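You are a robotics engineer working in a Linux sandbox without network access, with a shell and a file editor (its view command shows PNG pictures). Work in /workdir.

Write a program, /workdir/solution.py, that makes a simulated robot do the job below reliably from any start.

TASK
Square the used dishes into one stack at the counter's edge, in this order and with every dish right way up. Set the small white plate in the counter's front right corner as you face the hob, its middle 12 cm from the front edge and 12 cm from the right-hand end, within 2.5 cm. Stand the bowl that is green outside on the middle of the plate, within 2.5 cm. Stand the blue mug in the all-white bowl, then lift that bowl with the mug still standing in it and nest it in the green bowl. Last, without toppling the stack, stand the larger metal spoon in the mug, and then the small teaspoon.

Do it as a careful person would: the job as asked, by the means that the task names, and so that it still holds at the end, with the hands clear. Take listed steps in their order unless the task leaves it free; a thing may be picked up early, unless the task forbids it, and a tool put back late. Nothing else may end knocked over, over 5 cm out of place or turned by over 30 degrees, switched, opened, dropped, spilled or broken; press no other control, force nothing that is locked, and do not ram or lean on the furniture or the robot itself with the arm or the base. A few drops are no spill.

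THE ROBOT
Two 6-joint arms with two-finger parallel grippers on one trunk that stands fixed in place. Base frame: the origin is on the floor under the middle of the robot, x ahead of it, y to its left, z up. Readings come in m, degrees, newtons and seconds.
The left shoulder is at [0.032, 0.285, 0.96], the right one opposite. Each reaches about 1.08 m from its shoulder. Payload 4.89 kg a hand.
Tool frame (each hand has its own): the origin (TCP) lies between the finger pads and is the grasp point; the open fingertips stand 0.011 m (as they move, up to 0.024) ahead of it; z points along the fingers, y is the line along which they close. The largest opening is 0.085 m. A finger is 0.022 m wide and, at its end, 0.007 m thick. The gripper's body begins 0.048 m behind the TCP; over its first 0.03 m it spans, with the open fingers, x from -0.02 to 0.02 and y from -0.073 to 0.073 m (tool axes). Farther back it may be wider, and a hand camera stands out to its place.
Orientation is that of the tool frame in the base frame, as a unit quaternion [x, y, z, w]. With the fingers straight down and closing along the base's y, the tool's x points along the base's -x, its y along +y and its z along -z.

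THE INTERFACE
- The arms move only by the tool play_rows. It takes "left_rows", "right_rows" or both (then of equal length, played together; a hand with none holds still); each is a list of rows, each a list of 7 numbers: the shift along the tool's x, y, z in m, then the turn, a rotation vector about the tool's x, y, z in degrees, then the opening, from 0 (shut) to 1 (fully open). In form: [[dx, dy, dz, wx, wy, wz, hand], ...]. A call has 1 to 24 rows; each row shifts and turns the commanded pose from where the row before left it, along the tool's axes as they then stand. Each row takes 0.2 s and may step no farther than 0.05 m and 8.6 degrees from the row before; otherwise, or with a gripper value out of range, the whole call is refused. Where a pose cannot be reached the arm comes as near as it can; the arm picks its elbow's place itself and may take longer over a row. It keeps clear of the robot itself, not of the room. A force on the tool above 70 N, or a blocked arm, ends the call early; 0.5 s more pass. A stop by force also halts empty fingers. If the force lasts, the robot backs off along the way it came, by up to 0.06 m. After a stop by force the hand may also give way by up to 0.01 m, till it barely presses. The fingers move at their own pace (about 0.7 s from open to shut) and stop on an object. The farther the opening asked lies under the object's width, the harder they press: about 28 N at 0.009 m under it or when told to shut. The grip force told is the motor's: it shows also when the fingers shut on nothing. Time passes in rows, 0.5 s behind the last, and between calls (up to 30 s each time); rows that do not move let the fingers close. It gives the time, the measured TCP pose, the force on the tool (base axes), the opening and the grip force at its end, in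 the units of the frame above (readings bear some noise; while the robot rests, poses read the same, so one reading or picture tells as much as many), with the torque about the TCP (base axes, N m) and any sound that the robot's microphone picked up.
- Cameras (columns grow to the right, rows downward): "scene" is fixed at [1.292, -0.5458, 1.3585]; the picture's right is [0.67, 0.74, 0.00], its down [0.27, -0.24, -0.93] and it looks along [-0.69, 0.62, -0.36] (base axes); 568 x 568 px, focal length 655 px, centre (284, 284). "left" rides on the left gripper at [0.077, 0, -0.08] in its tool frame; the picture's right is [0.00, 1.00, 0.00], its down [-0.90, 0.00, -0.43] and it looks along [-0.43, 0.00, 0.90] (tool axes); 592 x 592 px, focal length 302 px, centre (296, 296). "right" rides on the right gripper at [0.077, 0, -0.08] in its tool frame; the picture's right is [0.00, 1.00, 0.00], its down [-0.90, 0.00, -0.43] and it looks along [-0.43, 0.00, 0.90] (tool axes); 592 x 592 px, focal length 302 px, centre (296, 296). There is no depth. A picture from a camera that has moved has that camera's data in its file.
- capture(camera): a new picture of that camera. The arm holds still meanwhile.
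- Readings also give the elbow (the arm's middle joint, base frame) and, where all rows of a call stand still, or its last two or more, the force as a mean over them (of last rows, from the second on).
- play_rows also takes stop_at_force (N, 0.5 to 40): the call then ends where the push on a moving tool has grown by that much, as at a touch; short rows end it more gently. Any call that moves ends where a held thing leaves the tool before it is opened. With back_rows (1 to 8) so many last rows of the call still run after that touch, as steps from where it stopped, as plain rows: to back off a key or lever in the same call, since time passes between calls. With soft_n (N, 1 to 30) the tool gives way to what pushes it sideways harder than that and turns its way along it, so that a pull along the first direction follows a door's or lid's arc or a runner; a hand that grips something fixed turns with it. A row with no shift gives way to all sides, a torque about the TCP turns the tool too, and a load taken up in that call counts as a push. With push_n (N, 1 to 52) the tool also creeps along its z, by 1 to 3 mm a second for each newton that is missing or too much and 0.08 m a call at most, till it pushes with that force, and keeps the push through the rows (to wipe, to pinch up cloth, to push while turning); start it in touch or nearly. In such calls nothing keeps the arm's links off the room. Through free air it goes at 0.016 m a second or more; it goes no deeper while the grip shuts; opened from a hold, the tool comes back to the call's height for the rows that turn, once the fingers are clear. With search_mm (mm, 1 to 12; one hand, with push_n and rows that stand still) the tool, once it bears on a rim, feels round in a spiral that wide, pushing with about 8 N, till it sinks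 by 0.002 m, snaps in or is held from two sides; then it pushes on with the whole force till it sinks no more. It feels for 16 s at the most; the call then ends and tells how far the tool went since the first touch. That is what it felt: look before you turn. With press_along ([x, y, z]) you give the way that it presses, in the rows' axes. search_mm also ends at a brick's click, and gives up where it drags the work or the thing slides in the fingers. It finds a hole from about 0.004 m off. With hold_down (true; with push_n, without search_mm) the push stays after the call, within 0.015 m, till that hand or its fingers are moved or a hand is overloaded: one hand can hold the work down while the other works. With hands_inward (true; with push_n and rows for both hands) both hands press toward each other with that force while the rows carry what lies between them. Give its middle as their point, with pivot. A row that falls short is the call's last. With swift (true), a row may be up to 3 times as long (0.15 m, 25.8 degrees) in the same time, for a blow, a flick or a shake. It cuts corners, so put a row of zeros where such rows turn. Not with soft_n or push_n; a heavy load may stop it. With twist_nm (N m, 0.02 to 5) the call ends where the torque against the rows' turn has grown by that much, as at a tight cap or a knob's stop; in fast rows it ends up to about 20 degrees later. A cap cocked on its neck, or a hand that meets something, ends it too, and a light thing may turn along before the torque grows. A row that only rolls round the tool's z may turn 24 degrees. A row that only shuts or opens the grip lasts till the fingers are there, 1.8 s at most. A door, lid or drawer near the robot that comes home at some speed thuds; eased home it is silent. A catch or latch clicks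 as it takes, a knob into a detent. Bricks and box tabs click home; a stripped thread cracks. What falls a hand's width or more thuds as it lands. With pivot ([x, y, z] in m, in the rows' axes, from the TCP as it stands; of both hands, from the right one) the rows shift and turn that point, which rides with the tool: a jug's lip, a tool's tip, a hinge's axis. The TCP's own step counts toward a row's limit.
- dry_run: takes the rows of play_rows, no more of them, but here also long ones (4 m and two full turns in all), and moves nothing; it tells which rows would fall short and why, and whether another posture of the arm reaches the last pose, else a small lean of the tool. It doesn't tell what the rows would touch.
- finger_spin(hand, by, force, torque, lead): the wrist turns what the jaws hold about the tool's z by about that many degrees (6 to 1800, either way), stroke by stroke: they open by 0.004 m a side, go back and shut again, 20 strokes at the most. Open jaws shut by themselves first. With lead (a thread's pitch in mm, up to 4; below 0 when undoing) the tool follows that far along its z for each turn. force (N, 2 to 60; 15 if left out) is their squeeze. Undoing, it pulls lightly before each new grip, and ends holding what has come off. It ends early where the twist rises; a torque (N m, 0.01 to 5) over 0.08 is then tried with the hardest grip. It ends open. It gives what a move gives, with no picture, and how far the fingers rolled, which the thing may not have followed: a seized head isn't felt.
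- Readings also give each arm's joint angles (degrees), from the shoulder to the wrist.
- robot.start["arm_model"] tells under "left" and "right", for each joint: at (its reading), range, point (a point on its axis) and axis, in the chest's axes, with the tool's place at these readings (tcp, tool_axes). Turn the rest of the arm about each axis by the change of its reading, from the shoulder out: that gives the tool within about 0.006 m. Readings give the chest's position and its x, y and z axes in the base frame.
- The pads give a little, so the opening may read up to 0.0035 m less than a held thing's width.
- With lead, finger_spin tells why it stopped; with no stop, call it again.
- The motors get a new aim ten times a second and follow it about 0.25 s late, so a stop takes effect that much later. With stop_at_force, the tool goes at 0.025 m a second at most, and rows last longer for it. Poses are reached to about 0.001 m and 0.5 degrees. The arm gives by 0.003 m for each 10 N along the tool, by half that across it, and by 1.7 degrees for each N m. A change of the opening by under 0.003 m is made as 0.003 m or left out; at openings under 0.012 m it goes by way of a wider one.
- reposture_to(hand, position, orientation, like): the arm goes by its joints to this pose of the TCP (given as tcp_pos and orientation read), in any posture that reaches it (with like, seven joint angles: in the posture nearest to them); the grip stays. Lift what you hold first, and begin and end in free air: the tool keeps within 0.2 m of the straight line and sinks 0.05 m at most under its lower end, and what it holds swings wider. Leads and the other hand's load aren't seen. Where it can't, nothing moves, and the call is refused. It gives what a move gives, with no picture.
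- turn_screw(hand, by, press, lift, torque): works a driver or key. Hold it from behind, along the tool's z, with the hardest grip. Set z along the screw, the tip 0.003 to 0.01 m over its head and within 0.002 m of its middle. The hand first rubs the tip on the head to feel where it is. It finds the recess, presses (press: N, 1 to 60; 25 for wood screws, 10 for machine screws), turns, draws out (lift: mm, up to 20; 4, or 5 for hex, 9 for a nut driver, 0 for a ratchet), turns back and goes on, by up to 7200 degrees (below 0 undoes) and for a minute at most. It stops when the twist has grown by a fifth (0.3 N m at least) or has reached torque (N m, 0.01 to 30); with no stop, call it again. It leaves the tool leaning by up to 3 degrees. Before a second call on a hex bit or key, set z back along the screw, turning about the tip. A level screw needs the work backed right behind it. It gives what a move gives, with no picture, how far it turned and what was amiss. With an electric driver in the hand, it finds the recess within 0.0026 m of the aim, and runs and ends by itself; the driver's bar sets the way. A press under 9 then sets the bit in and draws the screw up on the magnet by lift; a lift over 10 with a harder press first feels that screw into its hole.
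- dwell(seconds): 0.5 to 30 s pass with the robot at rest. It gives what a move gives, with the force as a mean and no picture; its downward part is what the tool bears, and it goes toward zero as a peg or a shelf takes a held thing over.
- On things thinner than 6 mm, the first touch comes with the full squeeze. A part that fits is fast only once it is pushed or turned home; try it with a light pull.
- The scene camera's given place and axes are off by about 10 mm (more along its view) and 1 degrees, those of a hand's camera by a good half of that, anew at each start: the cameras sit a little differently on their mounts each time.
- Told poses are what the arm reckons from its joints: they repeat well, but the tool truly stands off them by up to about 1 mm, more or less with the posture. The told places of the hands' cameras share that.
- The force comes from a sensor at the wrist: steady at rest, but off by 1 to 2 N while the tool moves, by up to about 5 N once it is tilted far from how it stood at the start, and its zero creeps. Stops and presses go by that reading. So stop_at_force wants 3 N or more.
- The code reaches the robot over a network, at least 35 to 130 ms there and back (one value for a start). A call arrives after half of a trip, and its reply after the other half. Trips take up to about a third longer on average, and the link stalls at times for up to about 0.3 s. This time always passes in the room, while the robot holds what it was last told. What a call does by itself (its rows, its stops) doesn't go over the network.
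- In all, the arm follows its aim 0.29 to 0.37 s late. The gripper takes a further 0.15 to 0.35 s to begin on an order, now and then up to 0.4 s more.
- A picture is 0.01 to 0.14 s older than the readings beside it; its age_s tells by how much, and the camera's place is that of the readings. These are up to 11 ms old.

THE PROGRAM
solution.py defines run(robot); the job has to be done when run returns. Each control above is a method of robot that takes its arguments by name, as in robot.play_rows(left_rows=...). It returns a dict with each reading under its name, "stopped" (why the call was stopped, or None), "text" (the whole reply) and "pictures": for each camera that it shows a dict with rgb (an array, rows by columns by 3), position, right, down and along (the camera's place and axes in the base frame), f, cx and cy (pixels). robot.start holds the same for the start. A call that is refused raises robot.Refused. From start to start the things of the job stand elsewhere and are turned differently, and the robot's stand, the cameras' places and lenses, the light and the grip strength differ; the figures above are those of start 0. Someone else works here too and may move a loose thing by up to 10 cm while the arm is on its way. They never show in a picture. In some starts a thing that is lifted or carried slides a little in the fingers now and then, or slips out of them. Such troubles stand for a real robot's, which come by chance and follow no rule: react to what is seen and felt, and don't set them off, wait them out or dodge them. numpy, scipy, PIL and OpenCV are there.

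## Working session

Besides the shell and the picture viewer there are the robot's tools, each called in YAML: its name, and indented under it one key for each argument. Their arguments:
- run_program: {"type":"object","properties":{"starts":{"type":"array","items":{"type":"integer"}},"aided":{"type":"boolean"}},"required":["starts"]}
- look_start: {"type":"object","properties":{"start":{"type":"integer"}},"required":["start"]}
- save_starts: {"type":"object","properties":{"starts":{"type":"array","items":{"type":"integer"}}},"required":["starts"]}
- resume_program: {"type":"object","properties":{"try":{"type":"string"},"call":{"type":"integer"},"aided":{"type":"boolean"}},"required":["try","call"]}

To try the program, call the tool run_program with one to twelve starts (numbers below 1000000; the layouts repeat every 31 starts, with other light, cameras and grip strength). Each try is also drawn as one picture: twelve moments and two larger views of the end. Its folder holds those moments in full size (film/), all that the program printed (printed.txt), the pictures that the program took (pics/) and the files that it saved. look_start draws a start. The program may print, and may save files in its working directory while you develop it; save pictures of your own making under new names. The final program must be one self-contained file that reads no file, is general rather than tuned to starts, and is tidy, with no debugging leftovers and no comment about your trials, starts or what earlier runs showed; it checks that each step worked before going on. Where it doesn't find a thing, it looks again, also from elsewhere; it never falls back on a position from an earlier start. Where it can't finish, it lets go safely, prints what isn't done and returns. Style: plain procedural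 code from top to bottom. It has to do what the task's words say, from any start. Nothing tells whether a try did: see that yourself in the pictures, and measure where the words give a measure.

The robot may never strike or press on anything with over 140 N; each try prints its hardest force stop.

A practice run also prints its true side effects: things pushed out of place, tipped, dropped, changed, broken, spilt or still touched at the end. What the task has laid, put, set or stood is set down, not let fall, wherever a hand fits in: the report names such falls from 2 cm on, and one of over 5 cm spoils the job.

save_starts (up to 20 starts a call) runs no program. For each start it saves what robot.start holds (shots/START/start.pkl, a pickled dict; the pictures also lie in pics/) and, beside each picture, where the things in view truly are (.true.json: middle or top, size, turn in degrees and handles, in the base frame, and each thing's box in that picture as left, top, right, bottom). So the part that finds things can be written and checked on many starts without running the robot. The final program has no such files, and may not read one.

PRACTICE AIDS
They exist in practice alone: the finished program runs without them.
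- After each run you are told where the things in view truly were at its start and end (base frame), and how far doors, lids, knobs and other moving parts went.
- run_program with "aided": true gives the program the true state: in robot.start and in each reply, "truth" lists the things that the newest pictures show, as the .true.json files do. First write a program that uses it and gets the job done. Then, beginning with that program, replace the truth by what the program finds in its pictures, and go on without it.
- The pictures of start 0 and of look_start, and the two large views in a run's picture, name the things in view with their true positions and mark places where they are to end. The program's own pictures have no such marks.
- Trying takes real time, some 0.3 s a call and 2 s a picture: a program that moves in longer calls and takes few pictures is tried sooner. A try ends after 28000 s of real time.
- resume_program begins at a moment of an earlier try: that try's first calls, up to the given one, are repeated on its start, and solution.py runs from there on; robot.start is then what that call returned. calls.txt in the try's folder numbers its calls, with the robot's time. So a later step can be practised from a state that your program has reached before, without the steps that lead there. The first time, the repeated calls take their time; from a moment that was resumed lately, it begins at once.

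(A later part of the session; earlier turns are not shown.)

```bash
cd /workdir && sed -n 1040,1553p solution.py
```

```text
    if name == WHITE:
        sides = bearing(offsets)
        skew = 180 - np.abs(wrap(sides[:, None] - sides))
        leftward = heading(sides)[:, 1] + heading(sides + SPINS[:, None])[..., 1]
        pairs = (costs[0] - leftward / 4)[:, :, None] + (costs[1] + leftward / 4)[:, None]
        pairs += np.where(skew < 45, (skew / 40) ** 2, np.inf)
        choices[:0] = [(SPINS[spin], {'right': right, 'left': left}) for spin, left, right in cheapest(pairs)]
    for spin, choice in choices:
        grips = [SimpleNamespace(hand=hand, offset=offsets[k], rot=axes[k], way=ways[k])
                 for hand, k in choice.items()]
        lead, spun = grips[0], turn(UP, spin)
        second = grips[1:] and (lead.rot.T @ (grips[1].offset - lead.offset), lead.rot.T @ grips[1].rot)
        if route(w, lead.hand, w.rim[name].middle + lead.offset, lead.rot,
                 seat(w, name, w.handle) + spun @ lead.offset, spun @ lead.rot, second) is not None:
            return grips, spun
    raise Trouble(f'the {name} is out of reach')


def stays_put(w, name):
    """Look at a dish again; tell whether it stands and is turned as it was."""
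    middle, handle = w.rim[name].middle, w.handle
    if not spot_dish(w, [look(w, w.busy)], name):
        w.unsure.add(name)
        return False
    return norm(w.rim[name].middle - middle) < 0.01 and abs(wrap(w.handle - handle)) < 25


def take_dish(w, name):
    """Approach a dish, looking again on the way, and grip its rim; give the grips and the turn to its seat."""
    for _ in range(5):
        rest_helper(w)
        if name in w.unsure:
            search_dish(w, name)
        grips, spun = plan_dish(w, name)
        w.attempt = (name, grips[0].hand, grips[0].rot)
        for helper, grip in zip((None, 'left'), grips):
            w.helper, w.opening[grip.hand] = helper, DISH_OPENING[name]
            travel(w, grip.hand, w.rim[name].middle + grip.offset - grip.way + 0.07 * UP, grip.rot)
        if not stays_put(w, name):
            continue
        for grip in grips:
            if slide(w, grip.hand, w.rim[name].middle + grip.offset - grip.way, grip.rot, 0.005, touch=6):
                raise Trouble(f'something is in the way of the {name}')
        if stays_put(w, name):
            break
    else:
        raise Trouble(f'the {name} does not stay put')
    middle = w.rim[name].middle
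    for grip in grips:
        slide(w, grip.hand, middle + grip.offset, grip.rot, 0.005, touch=7)
        if norm(tcp(w, grip.hand)[0] - middle - grip.offset) > 0.004:
            raise Trouble(f'the fingers did not get round the rim of the {name}')
    set_fingers(w, 0)
    if not gripping(w):
        raise Trouble(f'the fingers missed the rim of the {name}')
    w.home = (middle, grips)
    note_load(w, name)
    return grips, spun


def gauge_load(w, view):
    """See how far a dish that hangs in one hand has slid in its fingers, and tell by what angle it droops.

    It is recorded as upright, for it rights itself about the pinch when it is set down.
    """
    follow_load(w)
    holding = [hand for hand in working(w) if w.read[hand + '_grip_width'] > 0.001]
    if len(holding) != 1:
        return 0
    name, held = w.load.name, w.rim[w.load.name].middle
    pos, rot = tcp(w, holding[0])
    pinch = pos + (FINGERTIP - 0.01) * rot[:, 2]
    view = unhidden(w, view, name, held[2])
    fits = [fit_rim([view], name, pinch + sag @ (held - pinch), loose=0.01, tilt=12, axis=sag @ UP, least=40,
                    pinches=pinch[None])
            for sag in (turn(np.cross(UP, held - pinch), angle) for angle in range(0, 36, 7))]
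    rim = max(fits, key=lambda fit: fit.support)
    if rim.support < 0.5 or norm(rim.middle - held) > 0.06:
        return 0
    droop = np.degrees(np.arctan2(norm(rim.axis * FLAT), rim.axis[2]))
    slid = pinch + turn(np.cross(rim.axis, UP), droop) @ (rim.middle - pinch) - held
    for dish in w.load.skip:
        w.rim[dish].middle = w.rim[dish].middle + slid
    note_load(w, name)
    w.load.parts[:, 4] += 0.1 * np.radians(droop)
    return droop


def place_for(w, rot, middle):
    """Where the tool with these axes holds the carried dish with its rim at a place."""
    return middle - rot @ w.load.rims[w.load.name]


def lower_dish(w, rot, middle):
    """Lower the carried dish till it rests with its rim about at a place; tell whether it got there."""
    name, pos = w.load.name, place_for(w, rot, middle)
    slide(w, w.busy, pos - (0 if name == PLATE else 0.008) * UP, rot, 0.004, touch=7 if name == WHITE else 5)
    follow_load(w)
    off = tcp(w, w.busy)[0] - pos
    return off[2] < (0.016 if w.helper else 0.01) and norm(off * FLAT) < 0.008


def let_go(w, grips, spun, level):
    """Leave the carried dish standing with its rim at a level, and draw the hands away."""
    name = w.load.name
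    follow_load(w)
    settle(w, level)
    w.load = None
    set_fingers(w, DISH_OPENING[name])
    for grip in grips:
        slide(w, grip.hand, tcp(w, grip.hand)[0] - spun @ grip.way)
        slide(w, grip.hand, tcp(w, grip.hand)[0] + 0.08 * UP, step=0.03)
    rest_helper(w)


def carry_over_seat(w, name, rot):
    """Carry a dish to just above its seat, checking the grip and the dish below; give the seat or None."""
    hand = w.busy
    if name == PLATE:
        travel(w, hand, place_for(w, rot, seat(w, name) + 0.035 * UP), rot)
        return seat(w, name)
    base, handle = BASE_OF[name], bearing(rot @ w.load.handle)
    for _ in range(4):
        above = seat(w, name, handle) * FLAT + (w.rim[base].middle[2] + HEIGHT[name] + 0.026) * UP
        if norm(above - w.rim[name].middle) > 0.03:
            travel(w, hand, place_for(w, rot, above), rot)
        slide(w, hand, place_for(w, rot, above), rot, 0.006)
        view = look(w, hand)
        gauge_load(w, view)
        if not spot_dish(w, [view], base):
            w.unsure.add(base)
            return None
        if base != WHITE and not in_place(w, base, 0.022):
            return None
        if norm((w.rim[name].middle - seat(w, name, handle)) * FLAT) < 0.004:
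            break
    return seat(w, name, handle)


def stack_dish(w, name):
    """Take a dish, set it on its seat and see where it has come to stand."""
    grips, spun = take_dish(w, name)
    hand, rot = w.busy, spun @ grips[0].rot
    slide(w, hand, tcp(w, hand)[0] + 0.025 * UP, step=0.008)
    if name == WHITE and not w.helper and gauge_load(w, look(w, hand)) > 14:
        raise Trouble(f'the {name} sags in the fingers')
    for _ in range(3):
        middle = carry_over_seat(w, name, rot)
        if middle is None:
            break
        if lower_dish(w, rot, middle):
            let_go(w, grips, spun, middle[2])
            view = look(w, hand)
            for dish in reversed(CARRIED[name]):
                spot_dish(w, [view], dish, span=0.05)
            return
    raise Trouble(f'the {name} did not go onto its seat')


# ---------------------------------------------------------------- standing the spoons in the mug

# How far from the end of its handle a spoon is gripped.
SPOON_GRIP = {SPOON: 0.075, TEASPOON: 0.052}
SPOON_OPENING = 0.3
# Where the fingers pinch a spoon's handle, in tool axes.
PINCH = np.array([-0.003, 0, 0.015])
MUG_DEPTH = 0.09


def spoon_middle(name, fit):
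    return fit.end + LENGTH[name] / 2 * heading(fit.yaw)


def is_spoon(w, view, name, fit, least):
    """Whether a fit is good enough, lies on the counter clear of the stack, and is as grey as steel."""
    spine = fit.end + (SPOON_SHAPE * [1, 0, 1] * LENGTH[name]) @ turn(UP, fit.yaw).T
    pixels = project(view, spine[None])
    colours = sample(view.rgb, pixels)[seen(view, pixels)]
    middle = spoon_middle(name, fit)
    return (fit.score > least and len(colours) > 0
            and np.median(np.ptp(colours, axis=1) / (colours.max(1) + 20)) < 0.3
            and -0.04 < (middle - w.corner) @ w.inward < 0.5 and (middle - w.corner) @ w.along > -0.02
            and norm((middle - w.rim[PLATE].middle) * FLAT) > RADIUS[PLATE])


def search_spoon(w, name):
    """Look for a spoon from one place after another, and confirm it from close by.

    A poor likeness comes last. A spoon that may be hidden in the mug is only looked for round the stack.
    """
    last, used, likely = w.spoon_place.get(name), [], []
    places = lookouts(w, last)
    if last is None:
        places.sort(key=lambda place: norm(place - w.corner - 0.13 * w.inward - 0.88 * w.along))
    for place in places[:8] if w.maybe_hidden else places:
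        w.opening = dict.fromkeys(HANDS, 1.0)
        view, yaw = look_at(w, place, 0.3, 0, used if place is last else ())
        used.append(yaw)
        fit = view and spot_spoon(view, name, place, 0.2)
        if not fit or not is_spoon(w, view, name, fit, 0.45):
            continue
        middle = spoon_middle(name, fit)
        view = look_at(w, middle, 0.25, 5, [yaw])[0]
        fit = view and spot_spoon(view, name, middle, 0.12)
        if fit and is_spoon(w, view, name, fit, 0.52):
            if fit.score > 0.6 or any(norm(fit.end - former.end) < 0.01 for former in likely) and fit.score > 0.56:
                return fit
            likely.append(fit)
    return None if w.maybe_hidden else max(likely, key=lambda fit: fit.score, default=None)


def spoon_grip(w, name, fit, slant, skew):
    """The tool pose astride a lying spoon's handle, leaning back by slant, a fingertip's corner on the counter."""
    rot = tool(fit.yaw + 180 + skew, -slant)
    place = fit.end + (SPOON_GRIP[name] - 0.003) * heading(fit.yaw)
    return place - rot @ np.array([-0.011, 0, FINGERTIP]), rot


def plan_spoon(w, name, fit):
    """The hand, and the slant and skew of its tool, with which a spoon is taken most easily."""
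    options = list(itertools.product((35, 25, 15, 5), (0, 8, -8)))
    pos, rot = (np.array(part) for part in zip(*(spoon_grip(w, name, fit, *option) for option in options)))
    penalty = np.array([(35 - slant) / 10 + abs(skew) / 8 for slant, skew in options])
    costs = np.array([strain(w, hand, pos, rot)[0] + strain(w, hand, pos + 0.12 * UP, rot)[0] / 2 + penalty
                      + shunned(w, name, hand, rot) + 0.3 * (hand != w.busy) for hand in HANDS])
    plans = [(HANDS[hand], k) for hand, k in cheapest(costs)]
    if not plans:
        raise Trouble(f'the {name} is out of reach')
    direct = ((hand, k) for hand, k in plans if route(w, hand, *tcp(w, hand), pos[k] + 0.1 * UP, rot[k]))
    hand, k = next(direct, plans[0])
    return hand, options[k]


def rolled(name, points, roll):
    """Points of a spoon that has rolled about its handle at the place of the grip."""
    pivot = np.array([SPOON_GRIP[name], 0, 0.064 * LENGTH[name]])
    return pivot + (points - pivot) @ turn(X + 0.15 * UP, roll).T


def note_spoon(w, name, end, axes, roll=0):
    """Record how a spoon sits in the hand: the end of its handle and its axes before any roll, in tool axes."""
    spine = end + rolled(name, SPOON_SHAPE[[0, 6, 13, -1]] * [1, 0, 1] * LENGTH[name], roll) @ axes.T
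    sizes = np.array([[0.008, 0.004], [0.008, 0.004], [0.02, 0.016], [0.01, 0.004]])
    w.load = SimpleNamespace(name=name, skip=(name,), end=end, axes=axes, tip=spine[-1],
                             parts=np.hstack([spine, sizes]), second=None)


def take_spoon(w, name, fit):
    """Approach a spoon, looking at it again on the way down, and grip its handle."""
    for _ in range(6):
        if fit is None:
            raise Trouble(f'the {name} is nowhere to be seen')
        hand, option = plan_spoon(w, name, fit)
        w.opening[hand], w.attempt = SPOON_OPENING, (name, hand, spoon_grip(w, name, fit, *option)[1])
        for height in (0.1, 0.025):
            pos, rot = spoon_grip(w, name, fit, *option)
            if height > 0.05:
                travel(w, hand, pos + height * UP, rot)
            else:
                slide(w, hand, pos + height * UP, rot)
            view, before = look(w, hand), fit
            w.spoon_place[name] = spoon_middle(name, fit)
            fit = fit_spoon(view, name, fit.end, fit.yaw, 0.004)
            if not is_spoon(w, view, name, fit, 0.45) or norm(fit.end - before.end) > 0.008:
                fit = search_spoon(w, name)
                break
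        else:
            break
    else:
        raise Trouble(f'the {name} does not stay put')
    pos, rot = spoon_grip(w, name, fit, *option)
    slide(w, hand, pos + 0.008 * UP, rot, 0.005, touch=4)
    slide(w, hand, pos - 0.005 * UP, rot, 0.002, touch=3)
    off = tcp(w, hand)[0] - pos
    if off[2] > 0.004 or norm(off * FLAT) > 0.004:
        raise Trouble(f'the fingers did not get down beside the {name}')
    w.home = tcp(w, hand)
    set_fingers(w, 0)
    if not gripping(w):
        raise Trouble(f'the fingers missed the {name}')
    axes = tool(180, -option[0]).T
    note_spoon(w, name, np.array([-0.011, 0, FINGERTIP]) - (SPOON_GRIP[name] - 0.003) * axes[:, 0], axes)


def gauge_spoon(w, view):
    """See how far the held spoon has slid along, swung about the pinch and rolled.

    Its head mirrors the room, so its outline is told by an edge with nothing but calm outside it.
    If the fingers have closed further, it has rolled right over and shows its side.
    """
    load = w.load
    pos, rot = tcp(w, w.busy)
    points = spoon_outline(load.name)[0]
    head, rolls = points[points[:, 0] > 0.6 * LENGTH[load.name]], range(-35, 36, 7)
    if w.read[w.busy + '_grip_width'] < 0.005:
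        head, rolls = head * (X + UP) + 0.65 * np.minimum(head[:, 1:2], 0) * UP, (-90, 90)
    slid, swung = np.array(list(itertools.product(np.arange(-0.024, 0.0241, 0.001), range(-30, 31)))).T
    swings = Rotation.from_rotvec(np.radians(swung)[:, None] * Y).as_matrix()
    ends = PINCH + np.einsum('nij,nj->ni', swings, load.end - PINCH + slid[:, None] * load.axes[:, 0])
    axes = (rot @ swings @ load.axes).transpose(0, 2, 1)
    image, fits = np.log(view.rgb + 12), []
    for roll in rolls:
        pixels = project(view, (pos + ends @ rot.T)[:, None] + rolled(load.name, head, roll) @ axes)
        outward = unit(np.gradient(pixels, axis=1))[..., ::-1] * [1, -1]
        outward *= np.sign(np.sum(outward * (pixels - pixels.mean(1, keepdims=True))))
        for aside in np.arange(-3, 3.1, 1.5):
            across = [sample(image, pixels + [aside, 0] + out * outward) for out in (-1.3, 1.3, 3.5, 6, 9)]
            changes = np.abs(np.diff(across, axis=0)).mean(-1)
            score = (changes[0] / (changes.sum(0) + 0.03)).mean(1) - np.abs(swung) / 300 - np.abs(slid) * 4
            fits.append((score.max() - abs(roll) / 1000, score.argmax(), roll))
    _, best, roll = max(fits)
    note_spoon(w, load.name, ends[best], swings[best] @ load.axes, roll)


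def upright_pose(w, yaw, aside=0):
    """The tool pose that holds the spoon on the mug's floor, leaning away from the hand towards yaw.

    A first spoon is set near the middle, a second one near the wall, aside degrees round from yaw.
    """
    shaft = w.load.tip - PINCH
    out, lean = (0.017, 7) if w.standing else (-0.01, 12)
    mug = w.rim[MUG]
    rot = turn(np.cross(UP, heading(yaw)), lean) @ tool(yaw, np.degrees(np.arctan2(shaft[0], shaft[2])))
    rot = Rotation.from_rotvec(np.cross(UP, mug.axis)).as_matrix() @ rot
    return mug.middle - MUG_DEPTH * mug.axis + out * heading(yaw + aside) - rot @ w.load.tip, rot


def plan_upright(w):
    """The heading in which to bring the held spoon to the mug.

    The second spoon goes in 60 degrees round from the first, and the hand, being lower, shuns the mug's handle.
    """
    hand = w.busy
    yaws = np.arange(-180, 180, 10)
    pos, rot = (np.array(part) for part in zip(*(upright_pose(w, yaw) for yaw in yaws)))
    stations = (pos + (MUG_DEPTH + 0.025) * UP, pos - 0.08 * rot[..., 2])
    cost = strain(w, hand, pos, rot, RADIUS)[0] + sum(strain(w, hand, at, rot, RADIUS)[0] for at in stations) / 2
    second = cost + 2 * (np.abs(wrap(yaws + 180 - w.handle)) < 40)
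    if w.standing:
        cost = second + np.clip(np.abs(np.abs(wrap(yaws - w.standing[SPOON])) - 60) / 20, 0, 3) ** 2
    else:
        cost += np.minimum(np.roll(second, 6), np.roll(second, -6)).clip(0, 5)
        cost += np.abs(wrap(yaws - w.handle)) / 360
    for yaw in yaws[np.argsort(cost)][:np.isfinite(cost).sum()]:
        pos, rot = upright_pose(w, yaw)
        if route(w, hand, *tcp(w, hand), pos + (MUG_DEPTH + 0.025) * UP, rot) is not None:
            return yaw
    raise Trouble('the mug is out of reach')


def insert_spoon(w, yaw):
    """Lower the held spoon along the mug's axis to its floor; where it catches, try a little further round."""
    hand = w.busy
    pos, rot = upright_pose(w, yaw)
    travel(w, hand, pos + (MUG_DEPTH + 0.025) * UP, rot)
    for aside, slack in ((0, 0.017), (25, 0.02), (-25, 0.025), (0, 0.035)):
        view = look(w, hand)
        gauge_spoon(w, view)
        spot_dish(w, [view], MUG, span=0)
        pos, rot = upright_pose(w, yaw, aside)
        axis = w.rim[MUG].axis
        mouth = pos + (MUG_DEPTH + 0.02) * axis
        slide(w, hand, mouth, rot, 0.008)
        touched = (slide(w, hand, pos + 0.05 * axis, rot, 0.005, touch=3)
                   or slide(w, hand, pos - 0.015 * axis, rot, 0.003, touch=3))
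        if touched and norm(tcp(w, hand)[0] - pos) < slack:
            return
        slide(w, hand, mouth, rot, 0.008)
    raise Trouble(f'the {w.load.name} does not go into the mug')


def check_spoon(w, name):
    """Look into the mug, from another side if too few handles show, and note how the spoon leans there."""
    w.opening = dict.fromkeys(HANDS, 1.0)
    used, found = [], []
    for _ in range(3):
        view, yaw = look_at(w, w.rim[MUG].middle, 0.26, -8, used)
        used.append(yaw)
        if view and spot_dish(w, [view], MUG, span=0.04):
            found = max(found, spoon_handles(view, w.rim[MUG].middle), key=len)
            if len(found) >= len(w.standing):
                for dish in (WHITE, PLATE):
                    spot_dish(w, [view], dish, span=0)
                break
    w.unsure.discard(name)
    if len(found) < len(w.standing):
        del w.standing[name]
        w.maybe_hidden = bool(found)
        raise Trouble(f'the {name} is not seen in the mug')
    w.standing[name] = min(found, key=lambda lean: abs(wrap(lean - w.standing[name])))


def stand_spoon(w, name):
    """Take a spoon and stand it head down in the mug."""
    fit = search_spoon(w, name)
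    if fit is None and w.maybe_hidden:
        print(f'The {name} went into the mug and is not on the counter: the other spoon hides its handle.')
        w.standing[name] = w.standing[SPOON]
        return
    take_spoon(w, name, fit)
    slide(w, w.busy, tcp(w, w.busy)[0] + 0.025 * UP, step=0.008)
    yaw = plan_upright(w)
    insert_spoon(w, yaw)
    w.load, w.maybe_hidden = None, False
    w.standing[name], w.spoon_place[name] = yaw, w.rim[MUG].middle * FLAT + w.top * UP
    w.unsure.add(name)
    set_fingers(w, 0.22)
    back_off(w, 0.09)


# ---------------------------------------------------------------- the job

STEPS = {PLATE: 'the plate in the corner', GREEN: 'the green bowl on the plate', MUG: 'the mug in the white bowl',
         WHITE: 'the white bowl in the green bowl', SPOON: 'the large spoon in the mug',
         TEASPOON: 'the teaspoon in the mug'}


def bearers(w):
    """The dishes on which the next one stands."""
    return {base for name, base in BASE_OF.items() if in_place(w, name, 0.022)}


def open_steps(w):
    """The steps that are not done, in their order. A dish that already bears another is given more slack."""
    if len(w.rim) < len(RADIUS):
        return list(STEPS)
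    done = [name for name in RADIUS if in_place(w, name, 0.022 if name in bearers(w) else 0.014)]
    return [name for name in STEPS if name not in done + list(w.standing) or name in w.unsure]


def set_back(w):
    """Set down what is still held where it was taken from, and free the hands."""
    hand = w.busy
    if w.load and w.load.name in RADIUS:
        middle, grips = w.home
        travel(w, hand, place_for(w, grips[0].rot, middle + 0.03 * UP), grips[0].rot)
        lower_dish(w, grips[0].rot, middle)
        let_go(w, grips, np.eye(3), middle[2])
    elif hand:
        if w.load:
            pos, rot = w.home
            travel(w, hand, pos + 0.03 * UP, rot)
            slide(w, hand, pos, rot, 0.003, touch=3)
            w.load = None
        set_fingers(w, max(w.opening[hand], 0.22))
        back_off(w)
        rest_helper(w)


def set_down(w):
    """Lower what is still held straight down till it rests, and let it go."""
    if w.load:
        slide(w, w.busy, tcp(w, w.busy)[0] * FLAT + (w.top + 0.02) * UP, step=0.005, touch=4)
        w.load = None
        set_fingers(w, 0.25)
        back_off(w)


def withdraw(w):
    """Take the hands away: the left one to the side, the right one high up in front of the trunk."""
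    rest(w)
    travel(w, 'right', np.array([0.36, 0, 1.32]), tool(0))


def work(w):
    """Do the open steps in their order, and after a mishap begin afresh with the first that is open.

    A dish is not taken up again once something stands on it, but for the white bowl with the mug.
    Tells whether the work came to its end, not to a halt in the middle of a step.
    """
    shaken = False
    for _ in range(len(STEPS) + 15):
        try:
            if shaken:
                set_back(w)
            shaken = False
            for name in (MUG, WHITE, GREEN, PLATE, SPOON, TEASPOON):
                if name in w.unsure:
                    (search_dish if name in RADIUS else check_spoon)(w, name)
            burdened = RADIUS if w.standing else bearers(w) - {WHITE}
            todo = [name for name in open_steps(w) if name not in burdened]
            if not todo:
                return True
            (stack_dish if todo[0] in RADIUS else stand_spoon)(w, todo[0])
        except (Trouble, w.robot.Refused) as trouble:
            w.troubles.append(str(trouble))
            print(f'Trouble: {trouble}.')
            if w.troubles.count(str(trouble)) > (9 if 'slipped' in str(trouble) else 4):
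                break
            w.mishaps += [w.attempt] if w.attempt else []
            w.attempt, shaken = None, True
    return False


def run(robot):
    w = SimpleNamespace(
        robot=robot, read=robot.start, opening=dict.fromkeys(HANDS, 1.0), mounts=dict.fromkeys(HANDS, np.zeros(6)),
        busy=None, helper=None, load=None, home=None, attempt=None, mishaps=[], troubles=[],
        rim={}, unsure=set(RADIUS), handle=0, mug_views=[], spoon_place={}, standing={}, maybe_hidden=False)
    try:
        survey(w)
    except (Trouble, robot.Refused) as trouble:
        print(f'Trouble: {trouble}.')
    else:
        finishes = (withdraw,) if work(w) else (set_back, set_down, withdraw)
        for finish in finishes:
            try:
                finish(w)
            except (Trouble, robot.Refused) as trouble:
                print(f'Trouble while finishing: {trouble}.')
    if open_steps(w):
        print('Not done: ' + '; '.join(STEPS[name] for name in open_steps(w)) + '.')
    else:
        print('The stack stands in the corner with both spoons in the mug.')
```

View /workdir/runs/045_start55/pics/000_right.png

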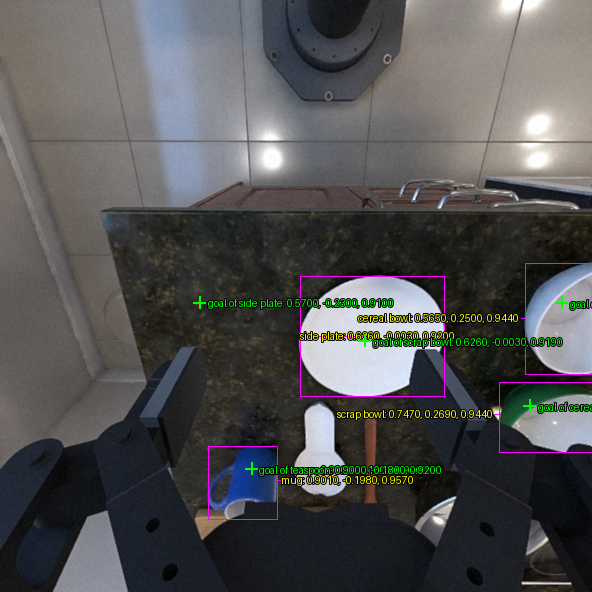

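```bash
cd /workdir && ls runs/045_start55 runs/045_start55/pics; cat runs/04[34]_*/printed.txt | sort | uniq -c; cmp solution.py runs/044_start108/solution.py && echo "solution.py is the tried file"
```

```text
runs/045_start55:
pics

runs/045_start55/pics:
000_left.json
000_left.png
000_right.json
000_right.png
000_scene.json
000_scene.png
     12 The stack stands in the corner with both spoons in the mug.
      3 Trouble: the large spoon slipped out of the fingers.
      1 Trouble: the teaspoon slipped out of the fingers.
solution.py is the tried file
```

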